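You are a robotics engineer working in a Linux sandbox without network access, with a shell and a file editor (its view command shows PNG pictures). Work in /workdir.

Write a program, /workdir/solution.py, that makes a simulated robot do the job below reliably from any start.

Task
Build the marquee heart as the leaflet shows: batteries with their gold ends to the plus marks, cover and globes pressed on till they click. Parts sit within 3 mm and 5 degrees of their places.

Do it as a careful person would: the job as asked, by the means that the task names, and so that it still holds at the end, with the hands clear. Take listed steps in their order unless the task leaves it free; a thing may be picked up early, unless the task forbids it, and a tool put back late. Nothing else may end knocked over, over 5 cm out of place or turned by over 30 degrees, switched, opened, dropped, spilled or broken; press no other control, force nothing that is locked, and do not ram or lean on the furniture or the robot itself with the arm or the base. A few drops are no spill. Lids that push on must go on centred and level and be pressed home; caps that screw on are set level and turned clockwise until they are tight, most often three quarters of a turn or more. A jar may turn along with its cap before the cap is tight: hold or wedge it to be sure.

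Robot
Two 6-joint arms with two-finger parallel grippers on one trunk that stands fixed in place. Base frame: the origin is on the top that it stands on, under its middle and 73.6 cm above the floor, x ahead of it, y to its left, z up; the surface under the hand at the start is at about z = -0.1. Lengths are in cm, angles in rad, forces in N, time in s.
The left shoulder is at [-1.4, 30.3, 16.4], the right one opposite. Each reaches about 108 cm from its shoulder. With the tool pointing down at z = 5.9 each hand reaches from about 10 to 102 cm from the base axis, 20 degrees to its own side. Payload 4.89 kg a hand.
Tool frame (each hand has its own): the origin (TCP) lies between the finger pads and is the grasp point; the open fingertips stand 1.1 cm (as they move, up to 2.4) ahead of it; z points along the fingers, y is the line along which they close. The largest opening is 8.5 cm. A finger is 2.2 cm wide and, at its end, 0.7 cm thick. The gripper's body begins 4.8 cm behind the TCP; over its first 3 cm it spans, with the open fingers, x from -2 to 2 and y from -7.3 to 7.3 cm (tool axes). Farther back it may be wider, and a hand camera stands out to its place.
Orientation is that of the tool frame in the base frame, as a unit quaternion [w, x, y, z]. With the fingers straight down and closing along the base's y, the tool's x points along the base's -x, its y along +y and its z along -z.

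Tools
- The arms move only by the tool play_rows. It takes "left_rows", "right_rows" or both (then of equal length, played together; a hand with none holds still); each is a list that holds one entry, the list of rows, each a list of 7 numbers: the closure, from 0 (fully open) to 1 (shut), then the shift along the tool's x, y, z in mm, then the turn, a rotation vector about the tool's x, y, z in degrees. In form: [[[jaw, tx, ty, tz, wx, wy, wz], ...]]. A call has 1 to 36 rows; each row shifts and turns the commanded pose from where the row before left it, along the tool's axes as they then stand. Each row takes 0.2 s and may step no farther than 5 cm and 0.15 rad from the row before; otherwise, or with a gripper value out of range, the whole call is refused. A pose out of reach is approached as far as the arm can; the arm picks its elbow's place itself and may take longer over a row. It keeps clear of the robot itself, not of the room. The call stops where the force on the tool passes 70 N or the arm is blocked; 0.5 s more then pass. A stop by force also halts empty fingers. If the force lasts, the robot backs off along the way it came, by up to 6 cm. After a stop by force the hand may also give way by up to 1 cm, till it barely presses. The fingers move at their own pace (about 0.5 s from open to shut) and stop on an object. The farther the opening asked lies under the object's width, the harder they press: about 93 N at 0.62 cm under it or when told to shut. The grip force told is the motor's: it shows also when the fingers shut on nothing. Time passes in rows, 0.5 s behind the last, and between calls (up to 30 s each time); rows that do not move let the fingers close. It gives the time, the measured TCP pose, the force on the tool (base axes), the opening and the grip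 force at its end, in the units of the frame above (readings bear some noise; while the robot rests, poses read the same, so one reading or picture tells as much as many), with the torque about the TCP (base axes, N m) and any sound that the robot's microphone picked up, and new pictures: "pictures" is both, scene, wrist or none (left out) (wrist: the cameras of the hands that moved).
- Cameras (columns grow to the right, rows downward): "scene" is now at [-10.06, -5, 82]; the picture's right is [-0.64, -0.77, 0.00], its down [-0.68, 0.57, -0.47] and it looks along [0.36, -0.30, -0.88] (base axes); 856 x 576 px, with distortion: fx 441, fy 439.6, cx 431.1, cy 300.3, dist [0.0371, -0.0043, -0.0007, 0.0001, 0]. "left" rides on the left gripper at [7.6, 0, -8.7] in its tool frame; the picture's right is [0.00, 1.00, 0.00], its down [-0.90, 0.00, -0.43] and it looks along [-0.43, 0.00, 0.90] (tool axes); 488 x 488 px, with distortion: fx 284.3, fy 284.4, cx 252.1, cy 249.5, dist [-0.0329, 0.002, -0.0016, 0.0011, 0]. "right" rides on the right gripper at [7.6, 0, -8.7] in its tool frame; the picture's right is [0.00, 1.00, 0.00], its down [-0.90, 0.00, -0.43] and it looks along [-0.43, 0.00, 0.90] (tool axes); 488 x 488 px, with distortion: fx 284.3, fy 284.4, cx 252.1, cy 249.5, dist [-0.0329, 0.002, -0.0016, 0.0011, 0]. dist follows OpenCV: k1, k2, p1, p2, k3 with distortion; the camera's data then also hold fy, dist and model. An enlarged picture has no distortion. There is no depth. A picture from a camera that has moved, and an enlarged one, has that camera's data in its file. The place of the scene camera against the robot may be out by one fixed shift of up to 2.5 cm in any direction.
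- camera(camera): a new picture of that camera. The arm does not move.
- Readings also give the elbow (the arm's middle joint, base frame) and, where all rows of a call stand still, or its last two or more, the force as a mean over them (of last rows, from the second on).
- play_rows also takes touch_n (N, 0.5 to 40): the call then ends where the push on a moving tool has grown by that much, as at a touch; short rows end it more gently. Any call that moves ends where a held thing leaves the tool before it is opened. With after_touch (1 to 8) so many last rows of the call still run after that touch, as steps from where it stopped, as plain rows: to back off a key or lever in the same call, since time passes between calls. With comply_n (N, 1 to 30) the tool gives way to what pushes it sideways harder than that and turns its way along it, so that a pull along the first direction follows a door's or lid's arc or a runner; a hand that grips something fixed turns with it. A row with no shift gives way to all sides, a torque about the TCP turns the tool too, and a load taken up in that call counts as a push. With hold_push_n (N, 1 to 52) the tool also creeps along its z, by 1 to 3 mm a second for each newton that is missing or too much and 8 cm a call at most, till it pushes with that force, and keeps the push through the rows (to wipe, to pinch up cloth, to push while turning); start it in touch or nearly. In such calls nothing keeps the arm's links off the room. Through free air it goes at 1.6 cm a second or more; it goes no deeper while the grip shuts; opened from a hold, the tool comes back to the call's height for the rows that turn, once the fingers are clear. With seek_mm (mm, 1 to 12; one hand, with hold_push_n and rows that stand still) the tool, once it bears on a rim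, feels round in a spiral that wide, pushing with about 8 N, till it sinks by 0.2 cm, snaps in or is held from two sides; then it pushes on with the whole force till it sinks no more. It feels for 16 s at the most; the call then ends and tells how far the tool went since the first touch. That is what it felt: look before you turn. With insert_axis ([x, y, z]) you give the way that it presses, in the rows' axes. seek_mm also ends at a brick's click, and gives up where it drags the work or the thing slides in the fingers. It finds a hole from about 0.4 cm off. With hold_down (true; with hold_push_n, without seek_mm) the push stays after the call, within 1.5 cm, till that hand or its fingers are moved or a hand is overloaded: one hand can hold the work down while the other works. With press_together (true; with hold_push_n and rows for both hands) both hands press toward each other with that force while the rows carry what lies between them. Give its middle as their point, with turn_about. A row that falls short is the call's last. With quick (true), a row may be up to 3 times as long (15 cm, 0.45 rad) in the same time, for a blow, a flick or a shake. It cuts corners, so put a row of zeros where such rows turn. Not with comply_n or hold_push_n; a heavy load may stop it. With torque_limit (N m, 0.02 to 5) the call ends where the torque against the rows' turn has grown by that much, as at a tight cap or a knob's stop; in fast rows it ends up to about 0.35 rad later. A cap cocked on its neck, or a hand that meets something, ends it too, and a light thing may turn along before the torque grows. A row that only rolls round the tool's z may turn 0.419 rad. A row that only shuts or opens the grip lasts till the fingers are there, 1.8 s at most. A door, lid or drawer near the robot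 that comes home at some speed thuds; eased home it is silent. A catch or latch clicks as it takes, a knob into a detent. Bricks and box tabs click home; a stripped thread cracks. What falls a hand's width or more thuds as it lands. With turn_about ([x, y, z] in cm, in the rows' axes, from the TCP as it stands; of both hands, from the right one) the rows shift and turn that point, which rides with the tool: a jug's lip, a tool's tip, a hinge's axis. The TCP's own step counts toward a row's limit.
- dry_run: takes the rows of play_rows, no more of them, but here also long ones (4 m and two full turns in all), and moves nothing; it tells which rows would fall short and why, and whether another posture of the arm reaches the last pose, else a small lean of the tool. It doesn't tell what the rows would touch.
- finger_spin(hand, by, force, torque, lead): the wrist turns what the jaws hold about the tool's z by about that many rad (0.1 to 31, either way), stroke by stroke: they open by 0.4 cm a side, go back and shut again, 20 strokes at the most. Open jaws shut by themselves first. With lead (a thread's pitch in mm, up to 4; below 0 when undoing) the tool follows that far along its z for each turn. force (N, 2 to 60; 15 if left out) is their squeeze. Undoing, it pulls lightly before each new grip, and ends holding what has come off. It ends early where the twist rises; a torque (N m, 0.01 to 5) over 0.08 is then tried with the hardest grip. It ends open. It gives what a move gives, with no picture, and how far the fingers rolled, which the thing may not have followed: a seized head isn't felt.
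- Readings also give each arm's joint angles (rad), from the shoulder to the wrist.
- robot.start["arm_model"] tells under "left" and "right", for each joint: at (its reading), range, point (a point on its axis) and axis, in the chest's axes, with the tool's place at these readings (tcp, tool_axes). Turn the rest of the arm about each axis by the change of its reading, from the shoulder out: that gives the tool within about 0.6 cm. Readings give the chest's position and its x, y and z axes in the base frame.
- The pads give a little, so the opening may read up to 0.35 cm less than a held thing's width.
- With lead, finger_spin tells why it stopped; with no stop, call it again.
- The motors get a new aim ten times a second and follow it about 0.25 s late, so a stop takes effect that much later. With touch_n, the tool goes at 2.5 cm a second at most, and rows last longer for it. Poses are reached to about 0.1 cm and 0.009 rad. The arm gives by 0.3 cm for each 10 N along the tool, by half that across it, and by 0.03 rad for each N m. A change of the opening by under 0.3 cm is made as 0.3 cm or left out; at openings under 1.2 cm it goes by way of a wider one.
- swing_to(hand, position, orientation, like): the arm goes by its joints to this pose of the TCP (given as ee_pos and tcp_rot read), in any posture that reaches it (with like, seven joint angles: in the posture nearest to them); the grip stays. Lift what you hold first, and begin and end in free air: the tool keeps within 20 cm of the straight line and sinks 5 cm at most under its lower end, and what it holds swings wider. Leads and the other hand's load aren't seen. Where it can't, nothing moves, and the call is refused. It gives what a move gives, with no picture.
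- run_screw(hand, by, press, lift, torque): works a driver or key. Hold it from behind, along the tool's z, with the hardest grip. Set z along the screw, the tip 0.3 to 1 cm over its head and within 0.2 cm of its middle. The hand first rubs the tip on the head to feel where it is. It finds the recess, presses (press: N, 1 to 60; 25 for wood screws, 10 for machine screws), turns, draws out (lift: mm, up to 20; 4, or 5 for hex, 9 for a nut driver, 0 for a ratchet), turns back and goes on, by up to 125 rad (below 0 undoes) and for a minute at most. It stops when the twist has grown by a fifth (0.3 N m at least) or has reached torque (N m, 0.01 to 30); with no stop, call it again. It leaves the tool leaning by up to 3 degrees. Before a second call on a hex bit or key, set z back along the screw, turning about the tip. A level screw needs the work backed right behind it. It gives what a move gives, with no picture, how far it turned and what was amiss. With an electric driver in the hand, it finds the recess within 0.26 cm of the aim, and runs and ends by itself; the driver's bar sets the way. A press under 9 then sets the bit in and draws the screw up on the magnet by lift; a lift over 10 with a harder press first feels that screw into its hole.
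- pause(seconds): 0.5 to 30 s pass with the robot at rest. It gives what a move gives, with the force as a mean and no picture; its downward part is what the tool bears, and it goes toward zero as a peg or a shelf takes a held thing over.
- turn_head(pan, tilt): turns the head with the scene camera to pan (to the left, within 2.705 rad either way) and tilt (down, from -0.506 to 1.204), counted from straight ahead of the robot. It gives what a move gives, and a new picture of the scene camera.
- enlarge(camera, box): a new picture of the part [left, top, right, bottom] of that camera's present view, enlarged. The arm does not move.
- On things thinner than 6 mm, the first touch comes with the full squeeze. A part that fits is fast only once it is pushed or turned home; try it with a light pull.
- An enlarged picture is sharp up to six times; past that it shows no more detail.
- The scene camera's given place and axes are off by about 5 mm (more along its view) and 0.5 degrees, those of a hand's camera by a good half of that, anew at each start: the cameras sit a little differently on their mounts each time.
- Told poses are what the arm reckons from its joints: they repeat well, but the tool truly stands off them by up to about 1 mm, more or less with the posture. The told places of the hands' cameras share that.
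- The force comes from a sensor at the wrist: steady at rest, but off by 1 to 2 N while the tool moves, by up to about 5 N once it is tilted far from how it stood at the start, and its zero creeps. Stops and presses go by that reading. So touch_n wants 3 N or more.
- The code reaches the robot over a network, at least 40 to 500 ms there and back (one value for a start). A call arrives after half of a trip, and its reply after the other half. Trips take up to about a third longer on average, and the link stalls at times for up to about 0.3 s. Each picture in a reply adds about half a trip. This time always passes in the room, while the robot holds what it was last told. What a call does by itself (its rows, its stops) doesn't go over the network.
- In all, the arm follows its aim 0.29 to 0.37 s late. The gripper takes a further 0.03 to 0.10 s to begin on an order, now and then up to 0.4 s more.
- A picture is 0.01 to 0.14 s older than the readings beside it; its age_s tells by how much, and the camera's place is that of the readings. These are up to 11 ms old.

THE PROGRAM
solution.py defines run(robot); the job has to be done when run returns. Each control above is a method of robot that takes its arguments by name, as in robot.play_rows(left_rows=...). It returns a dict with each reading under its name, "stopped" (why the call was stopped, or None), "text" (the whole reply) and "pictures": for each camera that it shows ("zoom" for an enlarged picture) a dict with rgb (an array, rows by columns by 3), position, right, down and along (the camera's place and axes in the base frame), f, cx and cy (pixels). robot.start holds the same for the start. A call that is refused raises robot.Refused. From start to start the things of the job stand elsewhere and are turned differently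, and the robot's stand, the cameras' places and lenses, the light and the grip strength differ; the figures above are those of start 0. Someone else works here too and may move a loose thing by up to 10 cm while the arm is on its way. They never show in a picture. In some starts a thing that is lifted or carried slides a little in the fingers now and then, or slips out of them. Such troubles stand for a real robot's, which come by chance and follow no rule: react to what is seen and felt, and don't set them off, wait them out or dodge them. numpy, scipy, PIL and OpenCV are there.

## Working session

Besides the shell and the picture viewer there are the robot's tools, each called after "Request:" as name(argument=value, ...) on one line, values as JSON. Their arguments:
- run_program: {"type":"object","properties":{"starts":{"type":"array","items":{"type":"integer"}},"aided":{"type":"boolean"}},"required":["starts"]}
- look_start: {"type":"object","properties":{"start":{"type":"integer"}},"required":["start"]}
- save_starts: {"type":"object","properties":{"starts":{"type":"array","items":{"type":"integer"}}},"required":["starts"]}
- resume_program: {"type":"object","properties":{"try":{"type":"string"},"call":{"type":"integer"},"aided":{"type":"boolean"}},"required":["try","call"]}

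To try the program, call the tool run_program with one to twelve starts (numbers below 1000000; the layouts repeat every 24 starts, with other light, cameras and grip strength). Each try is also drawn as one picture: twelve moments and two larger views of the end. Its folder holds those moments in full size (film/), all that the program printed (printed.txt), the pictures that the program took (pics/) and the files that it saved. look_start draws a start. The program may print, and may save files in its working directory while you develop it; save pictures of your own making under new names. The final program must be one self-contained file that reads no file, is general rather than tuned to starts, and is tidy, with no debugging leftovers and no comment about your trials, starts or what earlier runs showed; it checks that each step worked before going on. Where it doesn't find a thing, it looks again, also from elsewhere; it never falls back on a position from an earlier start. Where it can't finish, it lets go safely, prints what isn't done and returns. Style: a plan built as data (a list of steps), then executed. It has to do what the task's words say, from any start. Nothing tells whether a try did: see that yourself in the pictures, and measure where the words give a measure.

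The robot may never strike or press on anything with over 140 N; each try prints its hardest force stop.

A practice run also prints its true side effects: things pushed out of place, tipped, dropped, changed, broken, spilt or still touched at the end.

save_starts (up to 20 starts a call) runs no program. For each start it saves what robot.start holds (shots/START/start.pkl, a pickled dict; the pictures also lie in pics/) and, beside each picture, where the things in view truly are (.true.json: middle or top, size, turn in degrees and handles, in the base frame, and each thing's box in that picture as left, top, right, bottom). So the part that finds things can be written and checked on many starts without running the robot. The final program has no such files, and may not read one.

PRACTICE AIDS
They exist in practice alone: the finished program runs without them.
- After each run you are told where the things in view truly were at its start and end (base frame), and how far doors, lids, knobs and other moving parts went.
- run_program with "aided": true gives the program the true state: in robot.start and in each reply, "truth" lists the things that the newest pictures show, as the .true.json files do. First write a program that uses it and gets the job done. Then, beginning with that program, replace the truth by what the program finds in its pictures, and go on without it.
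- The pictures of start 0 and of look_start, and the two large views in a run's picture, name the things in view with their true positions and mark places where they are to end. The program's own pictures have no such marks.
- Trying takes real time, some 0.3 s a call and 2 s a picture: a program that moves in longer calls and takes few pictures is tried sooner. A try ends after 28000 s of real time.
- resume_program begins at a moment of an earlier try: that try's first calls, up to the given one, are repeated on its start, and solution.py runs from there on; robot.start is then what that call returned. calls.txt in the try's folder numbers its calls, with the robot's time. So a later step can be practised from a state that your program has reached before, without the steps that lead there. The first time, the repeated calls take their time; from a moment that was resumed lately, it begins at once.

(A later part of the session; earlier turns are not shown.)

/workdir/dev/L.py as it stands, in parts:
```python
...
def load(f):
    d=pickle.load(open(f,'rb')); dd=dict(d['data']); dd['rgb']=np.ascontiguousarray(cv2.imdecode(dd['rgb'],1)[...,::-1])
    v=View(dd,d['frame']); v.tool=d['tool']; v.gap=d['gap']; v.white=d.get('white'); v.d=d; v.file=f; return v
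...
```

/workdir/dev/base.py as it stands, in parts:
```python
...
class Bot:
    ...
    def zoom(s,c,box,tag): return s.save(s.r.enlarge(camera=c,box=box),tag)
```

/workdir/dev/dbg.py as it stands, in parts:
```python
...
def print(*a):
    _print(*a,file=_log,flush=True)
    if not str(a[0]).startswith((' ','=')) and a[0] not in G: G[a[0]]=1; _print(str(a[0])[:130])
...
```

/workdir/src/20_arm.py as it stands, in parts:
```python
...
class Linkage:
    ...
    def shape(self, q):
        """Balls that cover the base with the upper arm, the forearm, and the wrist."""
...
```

Request:
run_program(starts=[156,157,158,159,160,161,162,163,164,165,166,167])

```text
start 156: the program ran to its end; ended at 1368 s after 782 calls; force stops 0; side effects: none; picture: runs/038_start156/film.png
truly, at the start (base frame, cm): heart face middle [34.0, -18.2, 2.5], turned -165.0 degrees; battery middle [20.8, -65.0, 1.2], turned 38.0 degrees; battery middle [35.7, -65.6, 1.2], turned -128.0 degrees; battery cover middle [26.1, -83.0, 1.0], turned -174.0 degrees; bulb globe middle [44.1, -78.2, 1.5], turned -87.0 degrees; bulb globe middle [50.7, -53.1, 1.5], turned 38.0 degrees; bulb globe middle [42.3, -69.6, 1.5], turned -17.0 degrees; bulb globe middle [42.5, -87.9, 1.6], turned -140.0 degrees; bulb globe middle [47.5, -64.9, 1.5], turned -106.0 degrees; bulb globe middle [53.5, -87.3, 0.6], turned 61.0 degrees; bulb globe middle [48.2, -76.1, 1.5], turned -111.0 degrees; bulb globe middle [36.0, -93.6, 0.7], turned 150.0 degrees; bulb globe middle [32.9, -73.1, 1.5], turned -10.0 degrees; bulb globe middle [42.9, -61.5, 1.5], turned -2.0 degrees; blue shorts middle [15.2, 15.1, 2.8], its own corners (two of the hem, then the upper outer ends) [[10.7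, 16.5, -0.2], [11.9, 3.8, -0.2], [22.8, 3.3, 0.2], [25.3, 16.3, -0.1]], the middle of its top edge [17.7, 7.4, -0.2], 19% lying open
truly, at the end (base frame, cm): heart face middle [36.7, -46.9, 5.3], turned -90.0 degrees; bulb globe middle [42.5, -37.5, 5.7], turned -122.0 degrees; bulb globe middle [29.3, -46.9, 5.7], turned -17.0 degrees; bulb globe middle [33.3, -42.9, 5.7], turned -52.0 degrees; bulb globe middle [37.3, -38.9, 5.7], turned 156.0 degrees; bulb globe middle [33.3, -50.9, 5.7], turned 23.0 degrees; bulb globe middle [45.0, -51.6, 5.7], turned -176.0 degrees; bulb globe middle [42.4, -56.3, 5.7], turned 109.0 degrees; bulb globe middle [45.0, -42.2, 5.7], turned 86.0 degrees; bulb globe middle [42.1, -46.9, 5.7], turned -91.0 degrees; bulb globe middle [37.3, -54.9, 5.7], turned 66.0 degrees; blue shorts middle [15.2, 15.1, 2.8], its own corners (two of the hem, then the upper outer ends) [[10.7, 16.5, -0.2], [11.9, 3.8, -0.2], [22.8, 3.3, 0.2], [25.3, 16.3, -0.1]], the middle of its top edge [17.7, 7.4, -0.2], 19% lying open
the cover: the fingers met something beside the cover
the cover: no cover lies where one was seen
The marquee heart is built.

start 157: the program ran to its end; ended at 1013 s after 811 calls; force stops 0; side effects: none; picture: runs/038_start157/film.png
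truly, at the start (base frame, cm): heart face middle [26.9, -19.6, 2.5], turned -129.0 degrees; battery middle [15.6, -66.9, 1.5], turned 141.0 degrees; battery middle [27.4, -63.6, 1.5], turned -171.0 degrees; battery cover middle [14.9, -82.1, 1.2], turned -29.0 degrees; bulb globe middle [23.9, -78.1, 1.8], turned -4.0 degrees; bulb globe middle [41.4, -67.2, 1.8], turned 149.0 degrees; bulb globe middle [45.0, -45.1, 1.8], turned -85.0 degrees; bulb globe middle [45.9, -79.2, 1.1], turned -35.0 degrees; bulb globe middle [28.5, -67.7, 1.8], turned 109.0 degrees; bulb globe middle [35.2, -72.9, 1.8], turned -39.0 degrees; bulb globe middle [42.2, -91.2, 1.8], turned -96.0 degrees; bulb globe middle [37.2, -95.9, 0.8], turned 163.0 degrees; bulb globe middle [25.3, -92.2, 0.9], turned -131.0 degrees; bulb globe middle [36.3, -66.2, 1.8], turned 81.0 degrees; marquee heart leaflet middle [57.9, -45.6, 13.1], turned -95.0 degrees
truly, at the end (base frame, cm): heart face middle [30.7, -48.7, 5.5], turned -93.0 degrees; bulb globe middle [27.5, -44.4, 6.0], turned 25.0 degrees; bulb globe middle [31.8, -40.6, 6.0], turned 124.0 degrees; bulb globe middle [35.9, -58.3, 6.0], turned 97.0 degrees; bulb globe middle [38.7, -53.9, 6.0], turned -156.0 degrees; bulb globe middle [27.0, -52.4, 6.0], turned 32.0 degrees; bulb globe middle [30.8, -56.7, 6.0], turned 62.0 degrees; bulb globe middle [37.0, -39.6, 6.0], turned -79.0 degrees; bulb globe middle [39.3, -44.4, 6.0], turned -68.0 degrees; bulb globe middle [36.1, -49.0, 6.0], turned -92.0 degrees; bulb globe middle [23.3, -48.2, 6.0], turned -21.0 degrees; blue shorts middle [13.6, 14.6, 3.0], its own corners (two of the hem, then the upper outer ends) [[9.2, 16.3, 0.0], [9.5, 3.5, 0.0], [20.4, 2.3, 0.5], [23.7, 15.1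, 0.1]], the middle of its top edge [15.6, 6.7, 0.0], 19% lying open
yellow globe 2: the yellow globe is no longer where it was measured
The marquee heart is built.

start 158: the program ran to its end; ended at 1311 s after 790 calls; force stops 0; side effects: none; picture: runs/038_start158/film.png
truly, at the start (base frame, cm): heart face middle [31.5, -9.8, 1.9], turned 174.0 degrees; battery middle [8.2, -74.6, -0.1], turned 53.0 degrees; battery middle [24.2, -63.1, 0.8], turned -95.0 degrees; battery cover middle [16.4, -69.8, 0.5], turned 10.0 degrees; bulb globe middle [28.0, -68.2, 1.1], turned 160.0 degrees; bulb globe middle [33.1, -59.4, 1.1], turned -114.0 degrees; bulb globe middle [43.7, -66.7, 1.1], turned 116.0 degrees; bulb globe middle [35.6, -65.5, 1.1], turned -87.0 degrees; bulb globe middle [28.2, -72.4, 1.1], turned -152.0 degrees; bulb globe middle [43.7, -82.9, 1.1], turned -96.0 degrees; bulb globe middle [24.1, -83.0, 1.1], turned -163.0 degrees; bulb globe middle [48.3, -80.2, 0.2], turned -7.0 degrees; bulb globe middle [39.9, -62.6, 1.4], turned -95.0 degrees; blue shorts middle [17.3, 19.4, 2.4], its own corners (two of the hem, then the upper outer ends) [[13.0, 21.2, -0.7], [13.0, 8.4, -0.7], [23.8, 6.9, -0.2], [27.5, 19.7, -0.5]], the middle of its top edge [19.2, 11.5, -0.7], 19% lying open
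truly, at the end (base frame, cm): heart face middle [33.0, -44.3, 4.9], turned -95.0 degrees; bulb globe middle [30.0, -40.0, 5.3], turned -79.0 degrees; bulb globe middle [25.7, -43.6, 5.3], turned -52.0 degrees; bulb globe middle [38.5, -44.8, 5.3], turned -118.0 degrees; bulb globe middle [34.4, -36.4, 5.3], turned -84.0 degrees; bulb globe middle [29.3, -48.0, 5.3], turned 29.0 degrees; bulb globe middle [40.9, -49.8, 5.3], turned -148.0 degrees; bulb globe middle [38.0, -54.1, 5.3], turned 77.0 degrees; bulb globe middle [41.8, -40.3, 5.3], turned 134.0 degrees; bulb globe middle [39.6, -35.5, 5.3], turned 1.0 degrees; bulb globe middle [33.0, -52.4, 5.3], turned -116.0 degrees; blue shorts middle [17.3, 19.4, 2.4], its own corners (two of the hem, then the upper outer ends) [[13.0, 21.2, -0.7], [13.0, 8.4, -0.7], [23.8, 6.9, -0.2], [27.5, 19.7, -0.5]], the middle of its top edge [19.2, 11.5, -0.7], 19% lying open
battery 1: no battery lies where one was seen
The marquee heart is built.

start 159: the program ran to its end; ended at 1095 s after 740 calls; force stops 0; side effects: none; picture: runs/038_start159/film.png
truly, at the start (base frame, cm): heart face middle [29.1, -10.1, 2.5], turned -88.0 degrees; battery middle [21.7, -49.5, 1.5], turned 89.0 degrees; battery middle [30.6, -65.1, 1.5], turned -89.0 degrees; battery cover middle [32.1, -78.0, 1.2], turned 111.0 degrees; bulb globe middle [51.2, -80.3, 1.8], turned -160.0 degrees; bulb globe middle [50.7, -51.5, 1.8], turned 13.0 degrees; bulb globe middle [43.8, -63.0, 1.8], turned -29.0 degrees; bulb globe middle [40.7, -86.3, 1.8], turned -143.0 degrees; bulb globe middle [51.1, -43.4, 1.8], turned 139.0 degrees; bulb globe middle [55.8, -72.4, 0.8], turned -15.0 degrees; bulb globe middle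 [33.6, -87.1, 1.8], turned 158.0 degrees; bulb globe middle [42.3, -76.8, 1.8], turned -165.0 degrees; bulb globe middle [47.9, -91.4, 0.8], turned 15.0 degrees; bulb globe middle [34.4, -64.6, 1.8], turned -121.0 degrees; blue shorts middle [13.8, 15.9, 3.0], its own corners (two of the hem, then the upper outer ends) [[9.3, 17.2, 0.0], [10.9, 4.5, 0.0], [21.8, 4.4, 0.5], [23.9, 17.5, 0.1]], the middle of its top edge [16.6, 8.3, 0.0], 19% lying open
truly, at the end (base frame, cm): heart face middle [36.9, -45.3, 5.5], turned -90.0 degrees; bulb globe middle [42.3, -45.4, 6.0], turned -78.0 degrees; bulb globe middle [29.4, -45.4, 6.0], turned -3.0 degrees; bulb globe middle [33.5, -49.4, 6.0], turned 36.0 degrees; bulb globe middle [45.2, -40.6, 6.0], turned 145.0 degrees; bulb globe middle [33.5, -41.4, 6.0], turned -42.0 degrees; bulb globe middle [45.2, -50.1, 6.0], turned 165.0 degrees; bulb globe middle [42.6, -36.0, 6.0], turned -168.0 degrees; bulb globe middle [37.5, -37.4, 6.0], turned -57.0 degrees; bulb globe middle [42.7, -54.7, 6.0], turned -85.0 degrees; bulb globe middle [37.5, -53.4, 6.0], turned 69.0 degrees; blue shorts middle [13.8, 15.9, 3.0], its own corners (two of the hem, then the upper outer ends) [[9.3, 17.2, 0.0], [10.9, 4.5, 0.0], [21.8, 4.4, 0.5], [23.9, 17.5, 0.1]], the middle of its top edge [16.6, 8.3, 0.0], 19% lying open
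the cover: the cover is no longer where it was measured
the cover: no cover lies where one was seen
white globe 4: no white globe lies where one was seen
The marquee heart is built.

start 160: the program ran to its end; ended at 1099 s after 714 calls; force stops 0; side effects: none; picture: runs/038_start160/film.png
truly, at the start (base frame, cm): heart face middle [36.8, 33.1, 2.7], turned -88.0 degrees; battery middle [23.4, -17.1, 1.4], turned 139.0 degrees; battery middle [51.5, -0.2, 1.4], turned -108.0 degrees; battery cover middle [27.8, -30.0, 1.2], turned 164.0 degrees; bulb globe middle [52.0, -32.7, 1.7], turned 73.0 degrees; bulb globe middle [51.8, -7.1, 1.7], turned 2.0 degrees; bulb globe middle [43.7, -14.0, 1.7], turned -6.0 degrees; bulb globe middle [36.2, -20.9, 1.7], turned 20.0 degrees; bulb globe middle [35.2, -14.5, 1.7], turned 22.0 degrees; bulb globe middle [47.5, -33.4, 2.0], turned -88.0 degrees; bulb globe middle [56.1, -41.0, 0.9], turned 174.0 degrees; bulb globe middle [35.3, -34.4, 1.7], turned -73.0 degrees; bulb globe middle [52.0, -28.0, 1.7], turned 98.0 degrees; bulb globe middle [51.4, -15.2, 1.7], turned -69.0 degrees; marquee heart leaflet middle [64.5, 4.5, 13.1], turned -87.0 degrees; heart shell middle [37.6, 4.6, 3.1], turned -88.0 degrees
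truly, at the end (base frame, cm): heart face middle [37.8, 4.8, 5.5], turned -89.0 degrees; battery middle [37.2, 4.7, 2.2], turned -89.0 degrees; bulb globe middle [43.7, -4.5, 5.9], turned 84.0 degrees; bulb globe middle [30.3, 4.6, 5.9], turned 11.0 degrees; bulb globe middle [34.3, 8.7, 5.9], turned -74.0 degrees; bulb globe middle [38.3, 12.8, 5.9], turned -87.0 degrees; bulb globe middle [34.4, 0.7, 5.9], turned 122.0 degrees; bulb globe middle [46.2, 0.1, 5.9], turned 63.0 degrees; bulb globe middle [43.4, 14.2, 5.9], turned 146.0 degrees; bulb globe middle [46.0, 9.6, 5.9], turned 161.0 degrees; bulb globe middle [43.2, 4.8, 5.9], turned -171.0 degrees; bulb globe middle [38.5, -3.3, 5.9], turned 89.0 degrees; blue shorts middle [14.1, 65.8, 3.0], its own corners (two of the hem, then the upper outer ends) [[9.6, 67.1, 0.0], [11.3, 54.4, 0.0], [22.2, 54.3, 0.4], [24.2, 67.4, 0.1]], the middle of its top edge [16.9, 58.2, -0.1], 19% lying open
The marquee heart is built.

start 161: the program ran to its end; ended at 1122 s after 634 calls; force stops 0; side effects: none; picture: runs/038_start161/film.png
truly, at the start (base frame, cm): heart face middle [30.6, -13.9, 2.5], turned -3.0 degrees; battery middle [21.2, -57.4, 1.2], turned 53.0 degrees; battery middle [32.7, -64.4, 1.2], turned 72.0 degrees; battery cover middle [32.3, -87.6, 0.9], turned -35.0 degrees; bulb globe middle [50.5, -57.7, 1.5], turned -94.0 degrees; bulb globe middle [44.1, -62.4, 1.5], turned -81.0 degrees; bulb globe middle [36.9, -72.4, 1.5], turned -63.0 degrees; bulb globe middle [50.3, -67.0, 1.5], turned -4.0 degrees; bulb globe middle [44.0, -83.5, 1.5], turned -78.0 degrees; bulb globe middle [46.0, -89.6, 0.6], turned -124.0 degrees; bulb globe middle [59.6, -80.8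, 0.6], turned -156.0 degrees; bulb globe middle [49.5, -42.3, 1.5], turned -85.0 degrees; blue shorts middle [12.2, 14.9, 2.8], its own corners (two of the hem, then the upper outer ends) [[7.7, 16.1, -0.3], [9.5, 3.5, -0.3], [20.4, 3.5, 0.2], [22.2, 16.6, -0.1]], the middle of its top edge [15.1, 7.3, -0.3], 19% lying open
truly, at the end (base frame, cm): heart face middle [36.6, -46.1, 5.3], turned -88.0 degrees; bulb globe middle [42.7, -55.2, 5.7], turned 173.0 degrees; bulb globe middle [37.5, -54.1, 5.7], turned 35.0 degrees; bulb globe middle [33.4, -50.2, 5.7], turned 59.0 degrees; bulb globe middle [36.9, -38.0, 5.7], turned -85.0 degrees; bulb globe middle [33.1, -42.2, 5.7], turned -73.0 degrees; bulb globe middle [45.1, -50.5, 5.7], turned -144.0 degrees; bulb globe middle [42.0, -45.9, 5.7], turned 81.0 degrees; bulb globe middle [44.8, -41.0, 5.7], turned 165.0 degrees; bulb globe middle [42.0, -36.5, 5.7], turned -8.0 degrees; bulb globe middle [29.2, -46.3, 5.7], turned -3.0 degrees; blue shorts middle [12.2, 14.9, 2.8], its own corners (two of the hem, then the upper outer ends) [[7.7, 16.1, -0.3], [9.5, 3.5, -0.3], [20.4, 3.5, 0.2], [22.2, 16.6, -0.1]], the middle of its top edge [15.1, 7.3, -0.3], 19% lying open
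The marquee heart is built.

start 162: the program ran to its end; ended at 1326 s after 780 calls; force stops 0; side effects: none; picture: runs/038_start162/film.png
truly, at the start (base frame, cm): heart face middle [44.2, 40.2, 1.6], turned 73.0 degrees; battery middle [0.6, -9.6, -0.2], turned -79.0 degrees; battery middle [28.0, -12.7, 0.7], turned 147.0 degrees; battery cover middle [19.3, -36.4, 0.4], turned 43.0 degrees; bulb globe middle [34.6, -27.0, 0.9], turned 178.0 degrees; bulb globe middle [33.2, -10.7, 0.9], turned 133.0 degrees; bulb globe middle [45.5, -3.4, 0.9], turned 142.0 degrees; bulb globe middle [42.2, -25.6, 0.9], turned 150.0 degrees; bulb globe middle [32.8, -17.0, 0.9], turned -102.0 degrees; bulb globe middle [49.1, -29.5, 0.0], turned -112.0 degrees; bulb globe middle [27.8, -30.5, 0.9], turned 156.0 degrees; bulb globe middle [28.8, -24.7, 0.9], turned 124.0 degrees; bulb globe middle [42.8, -35.3, 0.9], turned -143.0 degrees; bulb globe middle [41.6, -14.2, 0.9], turned -143.0 degrees; marquee heart leaflet middle [58.6, 2.0, 12.3], turned -95.0 degrees; heart shell middle [32.3, 4.5, 2.3], turned -95.0 degrees
truly, at the end (base frame, cm): heart face middle [32.4, 4.6, 4.7], turned -95.0 degrees; bulb globe middle [29.5, 8.9, 5.2], turned -45.0 degrees; bulb globe middle [25.1, 5.3, 5.2], turned -33.0 degrees; bulb globe middle [28.7, 0.9, 5.2], turned 32.0 degrees; bulb globe middle [40.3, -0.9, 5.2], turned -163.0 degrees; bulb globe middle [37.9, 4.0, 5.2], turned 161.0 degrees; bulb globe middle [41.2, 8.5, 5.2], turned 0.0 degrees; bulb globe middle [37.3, -5.3, 5.2], turned 94.0 degrees; bulb globe middle [33.8, 12.5, 5.2], turned -84.0 degrees; bulb globe middle [39.1, 13.3, 5.2], turned -87.0 degrees; bulb globe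 middle [32.3, -3.5, 5.1], turned 76.0 degrees; blue shorts middle [16.5, 68.1, 2.2], its own corners (two of the hem, then the upper outer ends) [[12.2, 69.9, -0.8], [12.2, 57.1, -0.8], [23.0, 55.7, -0.3], [26.6, 68.4, -0.7]], the middle of its top edge [18.3, 60.2, -0.8], 19% lying open
The marquee heart is built.

start 163: the program ran to its end; ended at 1225 s after 664 calls; force stops 0; side effects: none; picture: runs/038_start163/film.png
truly, at the start (base frame, cm): heart face middle [31.2, -15.0, 2.3], turned 14.0 degrees; battery middle [20.4, -84.1, 1.0], turned -23.0 degrees; battery middle [21.4, -62.0, 1.0], turned -96.0 degrees; battery cover middle [16.3, -70.5, 0.8], turned 98.0 degrees; bulb globe middle [31.0, -87.0, 0.4], turned 160.0 degrees; bulb globe middle [43.2, -52.6, 1.3], turned 8.0 degrees; bulb globe middle [35.3, -65.7, 1.3], turned -51.0 degrees; bulb globe middle [27.9, -73.9, 1.3], turned -16.0 degrees; bulb globe middle [26.5, -59.0, 1.3], turned -4.0 degrees; bulb globe middle [43.9, -76.0, 0.4], turned -5.0 degrees; bulb globe middle [22.0, -77.9, 1.3], turned -74.0 degrees; bulb globe middle [36.2, -85.8, 1.3], turned -28.0 degrees; bulb globe middle [32.3, -57.7, 1.3], turned 54.0 degrees
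truly, at the end (base frame, cm): heart face middle [30.4, -43.4, 5.1], turned -96.0 degrees; bulb globe middle [35.1, -53.3, 5.5], turned 41.0 degrees; bulb globe middle [30.1, -51.4, 5.5], turned 61.0 degrees; bulb globe middle [27.5, -39.0, 5.5], turned -74.0 degrees; bulb globe middle [31.9, -35.4, 5.5], turned -55.0 degrees; bulb globe middle [26.6, -47.0, 5.5], turned 25.0 degrees; bulb globe middle [39.2, -39.6, 5.5], turned 120.0 degrees; bulb globe middle [35.8, -44.0, 5.5], turned -135.0 degrees; bulb globe middle [38.1, -49.0, 5.5], turned -150.0 degrees; bulb globe middle [37.2, -34.7, 5.5], turned -75.0 degrees; bulb globe middle [23.0, -42.5, 5.5], turned 179.0 degrees; blue shorts middle [15.8, 20.6, 2.6], its own corners (two of the hem, then the upper outer ends) [[11.5, 22.5, -0.5], [11.3, 9.7, -0.5], [22.1, 8.0, 0.0], [25.9, 20.8, -0.3]], the middle of its top edge [17.5, 12.7, -0.5], 19% lying open
The marquee heart is built.

start 164: the program ran to its end; ended at 1280 s after 784 calls; force stops 0; side effects: none; picture: runs/038_start164/film.png
truly, at the start (base frame, cm): heart face middle [30.0, -17.2, 1.8], turned -14.0 degrees; battery middle [16.9, -47.3, -0.2], turned 166.0 degrees; battery middle [33.3, -63.8, 0.7], turned 67.0 degrees; battery cover middle [24.0, -77.7, 0.4], turned -63.0 degrees; bulb globe middle [35.6, -85.4, 1.0], turned -86.0 degrees; bulb globe middle [46.3, -59.4, 1.0], turned -25.0 degrees; bulb globe middle [50.7, -63.3, 1.0], turned -170.0 degrees; bulb globe middle [57.5, -85.7, 0.0], turned 33.0 degrees; bulb globe middle [37.8, -65.0, 1.0], turned 0.0 degrees; bulb globe middle [50.2, -67.4, 1.0], turned -1.0 degrees; bulb globe middle [42.4, -90.8, 0.1], turned -156.0 degrees; bulb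 globe middle [50.5, -82.1, 1.0], turned -117.0 degrees; bulb globe middle [55.7, -80.0, 0.1], turned 92.0 degrees; bulb globe middle [51.7, -52.9, 1.0], turned 173.0 degrees; heart shell middle [36.8, -45.2, 2.3], turned -87.0 degrees; project board middle [36.5, -45.2, 0.1], turned -87.0 degrees
truly, at the end (base frame, cm): heart face middle [36.8, -45.3, 4.7], turned -87.0 degrees; bulb globe middle [42.3, -44.9, 5.2], turned -77.0 degrees; bulb globe middle [29.5, -45.5, 5.2], turned 28.0 degrees; bulb globe middle [33.3, -41.4, 5.1], turned -66.0 degrees; bulb globe middle [45.0, -40.1, 5.2], turned 147.0 degrees; bulb globe middle [33.7, -49.4, 5.2], turned 55.0 degrees; bulb globe middle [37.1, -37.1, 5.2], turned -58.0 degrees; bulb globe middle [43.1, -54.3, 5.2], turned -68.0 degrees; bulb globe middle [45.4, -49.5, 5.2], turned -113.0 degrees; bulb globe middle [42.2, -35.6, 5.2], turned -145.0 degrees; bulb globe middle [37.9, -53.2, 5.2], turned 47.0 degrees; blue shorts middle [11.5, 15.3, 2.2], its own corners (two of the hem, then the upper outer ends) [[7.0, 16.4, -0.8], [9.0, 3.8, -0.8], [19.9, 4.0, -0.3], [21.5, 17.2, -0.7]], the middle of its top edge [14.6, 7.8, -0.8], 19% lying open
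The marquee heart is built.

start 165: the program ran to its end; ended at 919 s after 617 calls; force stops 0; side effects: none; picture: runs/038_start165/film.png
truly, at the start (base frame, cm): heart face middle [31.3, -14.7, 2.4], turned -130.0 degrees; battery middle [6.2, -66.1, 0.3], turned -28.0 degrees; battery middle [30.6, -61.4, 1.1], turned -171.0 degrees; battery cover middle [31.2, -77.2, 0.9], turned 53.0 degrees; bulb globe middle [49.9, -48.3, 1.4], turned 45.0 degrees; bulb globe middle [34.4, -68.5, 1.4], turned 86.0 degrees; bulb globe middle [42.4, -78.4, 1.4], turned -58.0 degrees; bulb globe middle [45.5, -60.5, 1.4], turned 71.0 degrees; bulb globe middle [46.2, -76.7, 1.5], turned -81.0 degrees; bulb globe middle [54.8, -83.4, 0.5], turned -17.0 degrees; bulb globe middle [41.3, -84.6, 1.4], turned 36.0 degrees; bulb globe middle [33.4, -84.6, 1.4], turned 95.0 degrees; bulb globe middle [41.0, -63.5, 1.4], turned 104.0 degrees; marquee heart leaflet middle [62.3, -45.1, 12.8], turned -88.0 degrees
truly, at the end (base frame, cm): heart face middle [35.9, -45.8, 5.2], turned -88.0 degrees; bulb globe middle [41.3, -45.6, 5.7], turned -106.0 degrees; bulb globe middle [28.5, -45.9, 5.7], turned -3.0 degrees; bulb globe middle [32.4, -41.8, 5.7], turned -71.0 degrees; bulb globe middle [44.4, -50.3, 5.6], turned -121.0 degrees; bulb globe middle [32.6, -49.8, 5.7], turned 63.0 degrees; bulb globe middle [36.3, -37.7, 5.7], turned 151.0 degrees; bulb globe middle [41.4, -36.2, 5.7], turned -152.0 degrees; bulb globe middle [44.1, -40.8, 5.7], turned 139.0 degrees; bulb globe middle [41.9, -54.9, 5.7], turned 79.0 degrees; bulb globe middle [36.7, -53.7, 5.7], turned 37.0 degrees; blue shorts middle [12.6, 15.5, 2.7], its own corners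 (two of the hem, then the upper outer ends) [[8.1, 16.8, -0.3], [9.7, 4.1, -0.3], [20.6, 4.0, 0.2], [22.6, 17.1, -0.2]], the middle of its top edge [15.4, 7.9, -0.3], 19% lying open
The marquee heart is built.

start 166: the program ran to its end; ended at 1119 s after 842 calls; force stops 0; side effects: none; picture: runs/038_start166/film.png
truly, at the start (base frame, cm): heart face middle [30.4, -12.4, 2.7], turned -170.0 degrees; battery middle [4.7, -58.8, 0.6], turned 63.0 degrees; battery middle [28.9, -64.1, 1.5], turned 4.0 degrees; battery cover middle [10.9, -66.3, 0.4], turned 170.0 degrees; bulb globe middle [30.0, -73.3, 1.9], turned -11.0 degrees; bulb globe middle [30.2, -57.6, 1.9], turned -139.0 degrees; bulb globe middle [42.2, -63.3, 1.9], turned 79.0 degrees; bulb globe middle [46.3, -82.2, 1.9], turned 135.0 degrees; bulb globe middle [46.0, -63.8, 1.9], turned 21.0 degrees; bulb globe middle [39.6, -70.4, 1.9], turned -16.0 degrees; bulb globe middle [30.8, -78.2, 1.9], turned -53.0 degrees; bulb globe middle [49.1, -75.0, 1.0], turned -140.0 degrees; bulb globe middle [40.9, -85.6, 1.0], turned -31.0 degrees; bulb globe middle [35.3, -60.2, 1.9], turned 131.0 degrees; heart shell middle [33.3, -41.4, 3.2], turned -93.0 degrees
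truly, at the end (base frame, cm): heart face middle [33.5, -41.5, 5.6], turned -93.0 degrees; bulb globe middle [30.4, -37.2, 6.0], turned -43.0 degrees; bulb globe middle [26.1, -41.0, 6.0], turned 14.0 degrees; bulb globe middle [29.9, -45.3, 6.0], turned 3.0 degrees; bulb globe middle [42.1, -37.2, 6.0], turned 124.0 degrees; bulb globe middle [38.9, -41.8, 6.0], turned 82.0 degrees; bulb globe middle [33.7, -49.5, 6.0], turned 64.0 degrees; bulb globe middle [38.7, -51.1, 6.0], turned 108.0 degrees; bulb globe middle [41.5, -46.7, 6.0], turned -125.0 degrees; bulb globe middle [39.8, -32.5, 6.0], turned 176.0 degrees; bulb globe middle [34.6, -33.5, 6.0], turned -89.0 degrees; blue shorts middle [14.7, 21.5, 3.1], its own corners (two of the hem, then the upper outer ends) [[10.3, 23.0, 0.0], [11.0, 10.3, 0.0], [21.8, 9.3, 0.5], [24.9, 22.3, 0.2]], the middle of its top edge [16.9, 13.6, 0.0], 19% lying open
the cover: the cover is no longer where it was measured
the cover: no cover lies where one was seen
white globe 5: the white globe does not sit well in the fingers
The marquee heart is built.

start 167: the program ran to its end; ended at 1149 s after 884 calls; force stops 0; side effects: none; picture: runs/038_start167/film.png
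truly, at the start (base frame, cm): heart face middle [29.6, -16.8, 2.4], turned -143.0 degrees; battery middle [40.5, -63.0, 1.1], turned -94.0 degrees; battery cover middle [14.0, -79.2, 0.9], turned 117.0 degrees; bulb globe middle [25.8, -84.1, 1.4], turned -143.0 degrees; bulb globe middle [44.7, -57.4, 1.4], turned -149.0 degrees; bulb globe middle [28.9, -61.9, 1.4], turned 163.0 degrees; bulb globe middle [49.3, -80.0, 0.6], turned -86.0 degrees; bulb globe middle [37.1, -67.8, 1.4], turned -90.0 degrees; bulb globe middle [33.4, -91.6, 0.5], turned -78.0 degrees; bulb globe middle [33.8, -82.0, 1.4], turned -157.0 degrees; bulb globe middle [40.7, -87.0, 1.4], turned -22.0 degrees; bulb globe middle [25.8, -78.8, 1.4], turned -175.0 degrees; bulb globe middle [34.2, -62.5, 1.4], turned -147.0 degrees; marquee heart leaflet middle [58.2, -47.9, 12.7], turned -92.0 degrees; heart shell middle [31.1, -45.9, 2.8], turned -93.0 degrees; project board middle [30.8, -45.9, 0.5], turned -93.0 degrees
truly, at the end (base frame, cm): heart face middle [31.2, -45.8, 5.2], turned -93.0 degrees; bulb globe middle [37.4, -36.8, 5.6], turned -81.0 degrees; bulb globe middle [31.5, -53.9, 5.6], turned 58.0 degrees; bulb globe middle [28.0, -41.7, 5.6], turned -87.0 degrees; bulb globe middle [39.4, -50.9, 5.6], turned 91.0 degrees; bulb globe middle [27.7, -49.8, 5.6], turned 48.0 degrees; bulb globe middle [39.7, -41.5, 5.6], turned -27.0 degrees; bulb globe middle [36.6, -55.5, 5.6], turned 76.0 degrees; bulb globe middle [32.2, -37.9, 5.6], turned -64.0 degrees; bulb globe middle [36.7, -46.1, 5.6], turned -110.0 degrees; bulb globe middle [23.8, -45.6, 5.6], turned 2.0 degrees; blue shorts middle [12.5, 17.0, 2.7], its own corners (two of the hem, then the upper outer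 ends) [[8.1, 18.5, -0.4], [8.7, 5.8, -0.4], [19.6, 4.8, 0.1], [22.6, 17.8, -0.2]], the middle of its top edge [14.7, 9.1, -0.4], 19% lying open
battery 1: the fingers did not close on the battery
battery 1: no battery lies where one was seen
battery 2: no battery lies where one was seen
The marquee heart is built.
```

```bash
cd /workdir && ls runs/038_start156; ls runs/038_start156/pics | wc -l; ls runs/038_start156/pics | head -8; ls runs/038_start156/pics | tail -4; cat runs/038_start156/printed.txt; cat runs/038_start156/pics/$(ls runs/038_start156/pics | grep json | tail -1)
```

```text
calls.txt
film
film.png
pics
printed.txt
solution.py
440
000_left.json
000_left.png
000_right.json
000_right.png
000_scene.json
000_scene.png
006_zoom.json
006_zoom.png
840_zoom.json
840_zoom.png
842_zoom.json
842_zoom.png
the cover: the fingers met something beside the cover
the cover: no cover lies where one was seen
The marquee heart is built.
{"position": [48.17, -40.49, 32.05], "right": [0.9986, -0.0524, -0.0051], "down": [-0.0452, -0.9035, 0.4263], "along": [-0.027, -0.4255, -0.9045], "f": 434.8, "cx": 402.8, "cy": 313.8, "age_s": 0.048}
```

```bash
cd /workdir && cat > dev/ver.py <<'E'
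# true end places (copied from the run's reply) against the seats, and a montage of the program's own pictures
import L,glob,json,cv2,numpy as np
T={156:((36.7,-46.9,5.3,-90),"42.5 -37.5 5.7 29.3 -46.9 5.7 33.3 -42.9 5.7 37.3 -38.9 5.7 33.3 -50.9 5.7 45.0 -51.6 5.7 42.4 -56.3 5.7 45.0 -42.2 5.7 42.1 -46.9 5.7 37.3 -54.9 5.7"),
157:((30.7,-48.7,5.5,-93),"27.5 -44.4 6 31.8 -40.6 6 35.9 -58.3 6 38.7 -53.9 6 27.0 -52.4 6 30.8 -56.7 6 37.0 -39.6 6 39.3 -44.4 6 36.1 -49.0 6 23.3 -48.2 6"),
158:((33.0,-44.3,4.9,-95),"30.0 -40.0 5.3 25.7 -43.6 5.3 38.5 -44.8 5.3 34.4 -36.4 5.3 29.3 -48.0 5.3 40.9 -49.8 5.3 38.0 -54.1 5.3 41.8 -40.3 5.3 39.6 -35.5 5.3 33.0 -52.4 5.3"),
159:((36.9,-45.3,5.5,-90),"42.3 -45.4 6 29.4 -45.4 6 33.5 -49.4 6 45.2 -40.6 6 33.5 -41.4 6 45.2 -50.1 6 42.6 -36.0 6 37.5 -37.4 6 42.7 -54.7 6 37.5 -53.4 6"),
160:((37.8,4.8,5.5,-89),"43.7 -4.5 5.9 30.3 4.6 5.9 34.3 8.7 5.9 38.3 12.8 5.9 34.4 0.7 5.9 46.2 0.1 5.9 43.4 14.2 5.9 46.0 9.6 5.9 43.2 4.8 5.9 38.5 -3.3 5.9"),
161:((36.6,-46.1,5.3,-88),"42.7 -55.2 5.7 37.5 -54.1 5.7 33.4 -50.2 5.7 36.9 -38.0 5.7 33.1 -42.2 5.7 45.1 -50.5 5.7 42.0 -45.9 5.7 44.8 -41.0 5.7 42.0 -36.5 5.7 29.2 -46.3 5.7"),
162:((32.4,4.6,4.7,-95),"29.5 8.9 5.2 25.1 5.3 5.2 28.7 0.9 5.2 40.3 -0.9 5.2 37.9 4.0 5.2 41.2 8.5 5.2 37.3 -5.3 5.2 33.8 12.5 5.2 39.1 13.3 5.2 32.3 -3.5 5.1"),
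163:((30.4,-43.4,5.1,-96),"35.1 -53.3 5.5 30.1 -51.4 5.5 27.5 -39.0 5.5 31.9 -35.4 5.5 26.6 -47.0 5.5 39.2 -39.6 5.5 35.8 -44.0 5.5 38.1 -49.0 5.5 37.2 -34.7 5.5 23.0 -42.5 5.5"),
164:((36.8,-45.3,4.7,-87),"42.3 -44.9 5.2 29.5 -45.5 5.2 33.3 -41.4 5.1 45.0 -40.1 5.2 33.7 -49.4 5.2 37.1 -37.1 5.2 43.1 -54.3 5.2 45.4 -49.5 5.2 42.2 -35.6 5.2 37.9 -53.2 5.2"),
165:((35.9,-45.8,5.2,-88),"41.3 -45.6 5.7 28.5 -45.9 5.7 32.4 -41.8 5.7 44.4 -50.3 5.6 32.6 -49.8 5.7 36.3 -37.7 5.7 41.4 -36.2 5.7 44.1 -40.8 5.7 41.9 -54.9 5.7 36.7 -53.7 5.7"),
166:((33.5,-41.5,5.6,-93),"30.4 -37.2 6 26.1 -41.0 6 29.9 -45.3 6 42.1 -37.2 6 38.9 -41.8 6 33.7 -49.5 6 38.7 -51.1 6 41.5 -46.7 6 39.8 -32.5 6 34.6 -33.5 6"),
167:((31.2,-45.8,5.2,-93),"37.4 -36.8 5.6 31.5 -53.9 5.6 28.0 -41.7 5.6 39.4 -50.9 5.6 27.7 -49.8 5.6 39.7 -41.5 5.6 36.6 -55.5 5.6 32.2 -37.9 5.6 36.7 -46.1 5.6 23.8 -45.6 5.6")}
posts=np.vstack([L.WHITE_POSTS,L.YELLOW_POSTS])[:,:2]; tiles=[]
def R(a): return np.array([[np.cos(a),-np.sin(a)],[np.sin(a),np.cos(a)]])
for s,(f,g) in T.items():
    g=np.array(g.split(),float).reshape(-1,3); a=np.radians(f[3]+90); p=(posts-posts.mean(0))@R(a).T; q=g[:,:2]-g[:,:2].mean(0)
    q=q[[np.argmin(np.linalg.norm(q-x,axis=1)) for x in p]]; d=np.arctan2((p[:,0]*q[:,1]-p[:,1]*q[:,0]).sum(),(p*q).sum())
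    o=g[:,:2].mean(0)-R(a+d)@posts.mean(0)
    print(s,'worst globe mm %.1f'%(10*np.linalg.norm(p@R(d).T-q,axis=1).max()),'above face',(g[:,2]-f[2]).min().round(1),(g[:,2]-f[2]).max().round(1),'face vs posts',((np.array(f[:2])-o)@R(a+d)).round(2),'deg %.1f'%np.degrees(d))
    def top(j,z,half,n=200):
        c=json.load(open(j)); u=np.linspace(half,-half,n); X,Y=np.meshgrid(u,u,indexing='ij')
        P=np.dstack([np.dstack([X,Y])@R(a+d).T+o,np.full(X.shape,g[:,2].mean()-5.2+z)])-c['position']; D=P@c['along']
        return (c['f']*(P@c['right'])/D+c['cx']).astype('f4'),(c['f']*(P@c['down'])/D+c['cy']).astype('f4'),D,c
    bat=cov=fin=None; js=sorted(glob.glob(f'runs/038_start{s}/pics/*zoom.json'),key=lambda j:int(j.split('/')[-1].split('_')[0]))
    for j in js:
        u,v,D,c=top(j,1.5,5.5)
        if D.min()<12 or -c['along'][2]<.8 or min(u[40:160,40:160].min(),v[40:160,40:160].min())<0: continue
        im=cv2.imread(j[:-4]+'png')
        if u[40:160,40:160].max()>im.shape[1] or v[40:160,40:160].max()>im.shape[0]: continue
        t=cv2.remap(im,u,v,cv2.INTER_LINEAR); h=cv2.cvtColor(t,cv2.COLOR_BGR2HSV); red=(((h[...,0]<8)|(h[...,0]>168))&(h[...,1]>110)).mean()
        if red>.15: continue
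        gold=((h[...,0]>10)&(h[...,0]<30)&(h[...,1]>120))[60:140,50:150].mean()
        if gold>.08: bat=t
        elif bat is not None and gold<.01: cov=t
    u,v,D,c=top(js[-1],4.5,13); fin=cv2.remap(cv2.imread(js[-1][:-4]+'png'),u,v,cv2.INTER_AREA)
    t=np.hstack([x if x is not None else np.zeros((200,200,3),'u1') for x in (bat,cov,fin)]); cv2.putText(t,str(s),(3,16),0,.55,(0,255,255),2); tiles.append(t)
cv2.imwrite('pics/ver038.png',np.hstack([np.vstack(tiles[:6]),np.vstack(tiles[6:])]))
E
python3 dev/ver.py
```

```text
156 worst globe mm 0.7 above face 0.4 0.4 face vs posts [-0.56 -0.  ] deg -0.1
157 worst globe mm 0.5 above face 0.5 0.5 face vs posts [-0.55 -0.07] deg -0.5
158 worst globe mm 0.6 above face 0.4 0.4 face vs posts [-0.64  0.  ] deg -0.1
159 worst globe mm 0.6 above face 0.5 0.5 face vs posts [-0.55  0.09] deg 0.2
160 worst globe mm 0.5 above face 0.4 0.4 face vs posts [-0.54  0.06] deg -0.1
161 worst globe mm 0.5 above face 0.4 0.4 face vs posts [-0.58 -0.03] deg 0.1
162 worst globe mm 0.6 above face 0.4 0.5 face vs posts [-0.64  0.03] deg -0.5
163 worst globe mm 0.5 above face 0.4 0.4 face vs posts [-0.57 -0.04] deg -0.5
164 worst globe mm 0.6 above face 0.4 0.5 face vs posts [-0.67 -0.1 ] deg -0.3
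165 worst globe mm 0.8 above face 0.4 0.5 face vs posts [-0.57 -0.08] deg -0.6
166 worst globe mm 0.7 above face 0.4 0.4 face vs posts [-0.58 -0.04] deg -0.4
167 worst globe mm 0.7 above face 0.4 0.4 face vs posts [-0.62  0.08] deg 0.7
```

View /workdir/pics/ver038.png

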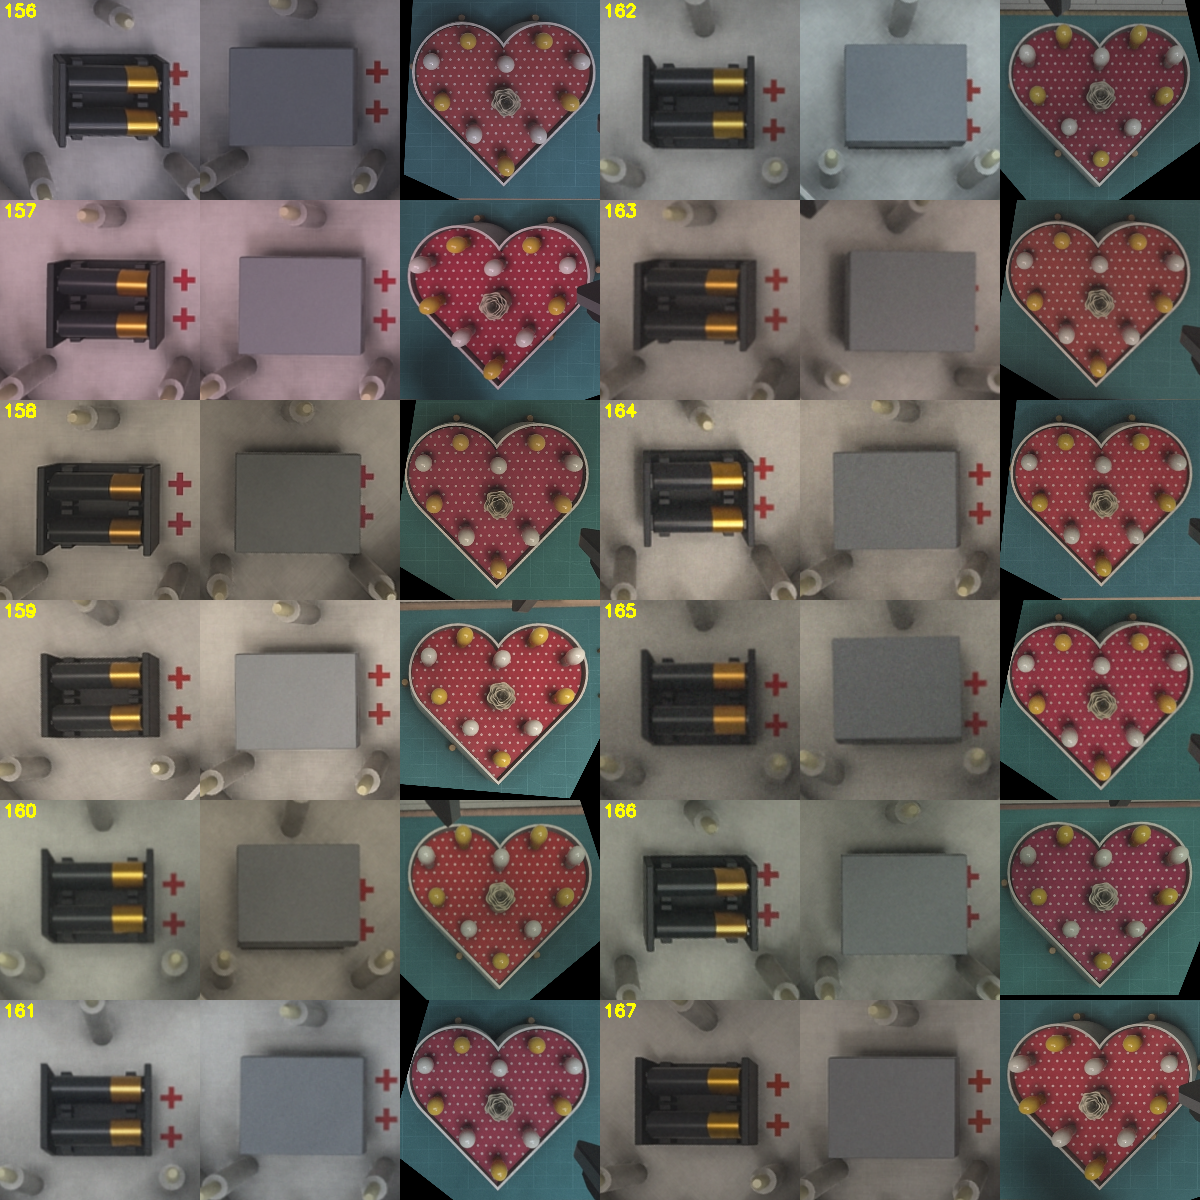

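```bash
cd /workdir && cat > dev/t2.py <<'E'
import L,glob,json,cv2,numpy as np
r=np.array(L.RIM_OUTSIDE); print('heart box middle in kit x',(r[:,0].min()+r[:,0].max())/2)
def shots(s): return sorted(glob.glob(f'runs/038_start{s}/pics/*zoom.png'),key=lambda j:int(j.split('/')[-1].split('_')[0]))
def row(fs):
    out=[]
    for f in fs:
        t=cv2.resize(cv2.imread(f),(150,150),interpolation=cv2.INTER_AREA); cv2.putText(t,f[14:17]+':'+f.split('/')[-1][:3],(2,12),0,.42,(0,255,255),1); out.append(t)
    while len(out)%10: out.append(np.zeros((150,150,3),'u1'))
    return np.vstack([np.hstack(out[i:i+10]) for i in range(0,len(out),10)])
print([len(shots(s)) for s in (156,166,167)])
cv2.imwrite('pics/b.png',np.vstack([row(shots(156)[38:58]),row(shots(167)[14:34]),row(shots(166)[128:168])]))
E
python3 dev/t2.py
```

```text
heart box middle in kit x -0.7104695890478228
[217, 226, 228]
```

View /workdir/pics/b.png

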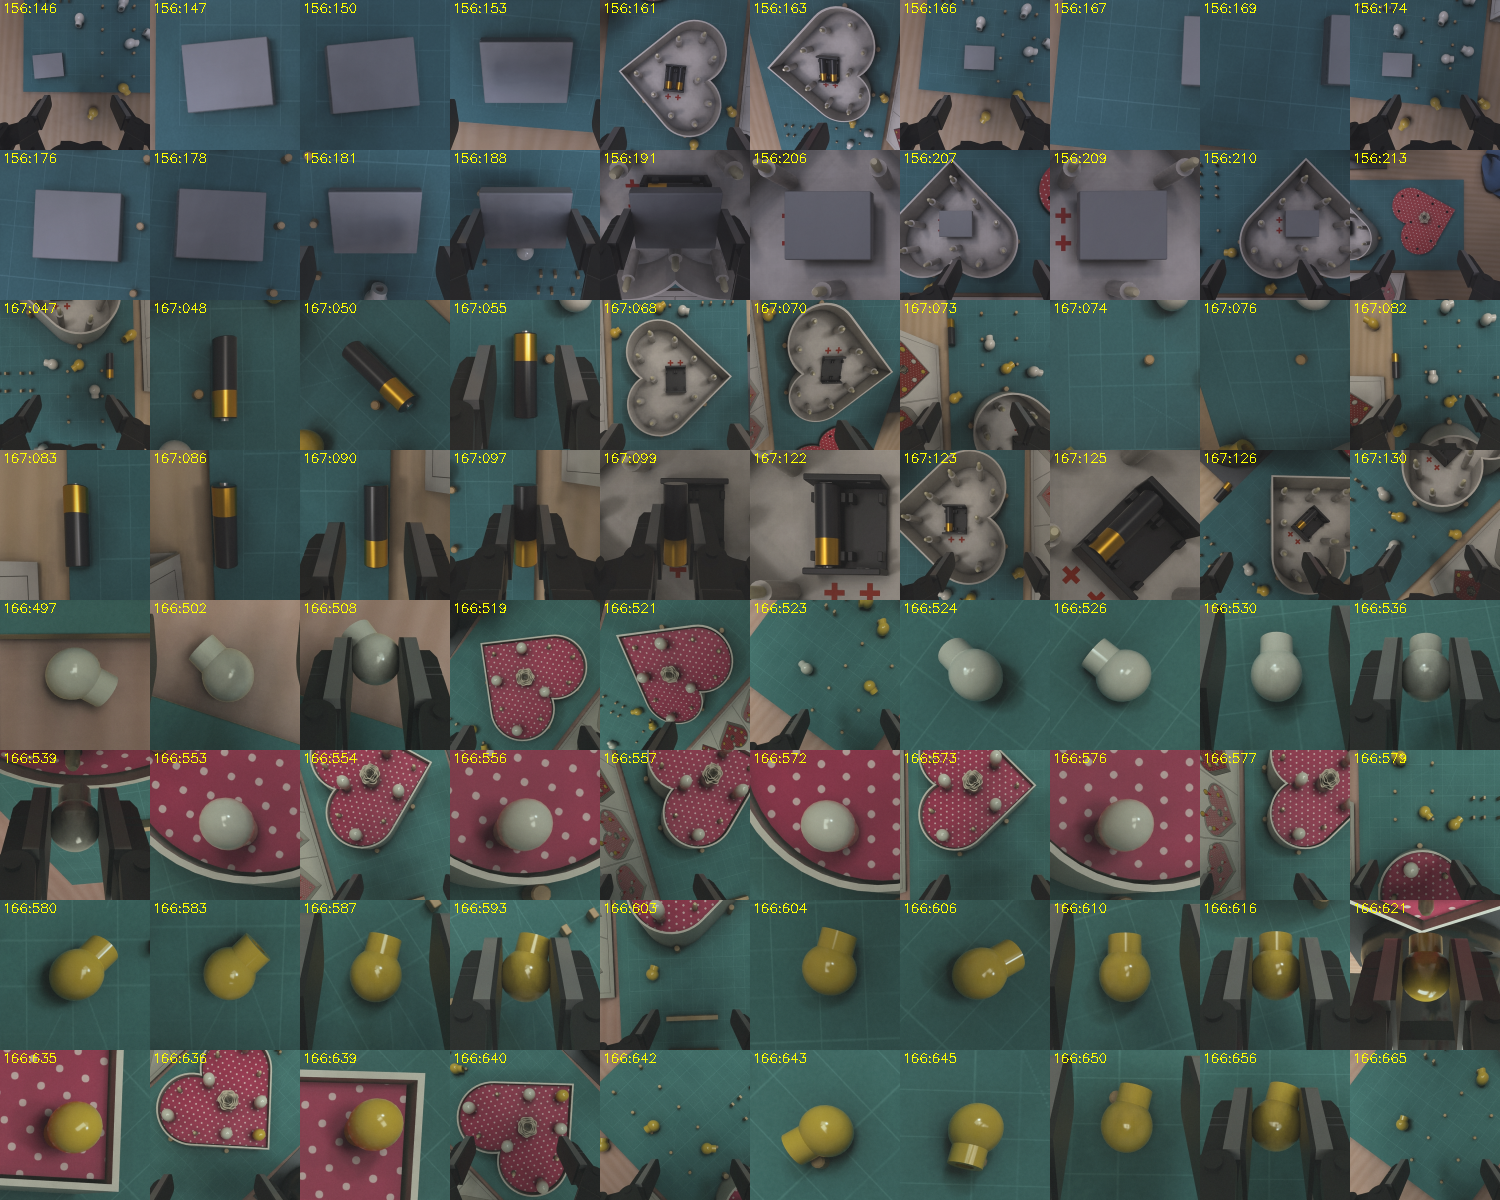

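```bash
cd /workdir && md5sum solution.py runs/038_start167/solution.py && head -6 solution.py && grep -nE "#|\"\"\"" solution.py | grep -iE "start [0-9]|trial|run [0-9]|debug|todo|earlier run"
```

```text
5478c14870e2787ccfab82008c39f37c  solution.py
5478c14870e2787ccfab82008c39f37c  runs/038_start167/solution.py
"""Builds the marquee heart: batteries, cover, face, white globes, yellow globes.

Lengths are in cm, angles in rad and forces in N. Poses are 4 x 4 matrices in the
robot's base frame. The kit's frame lies on the board under the middle of the battery
box, with x toward the heart's notch and z up.
"""
```

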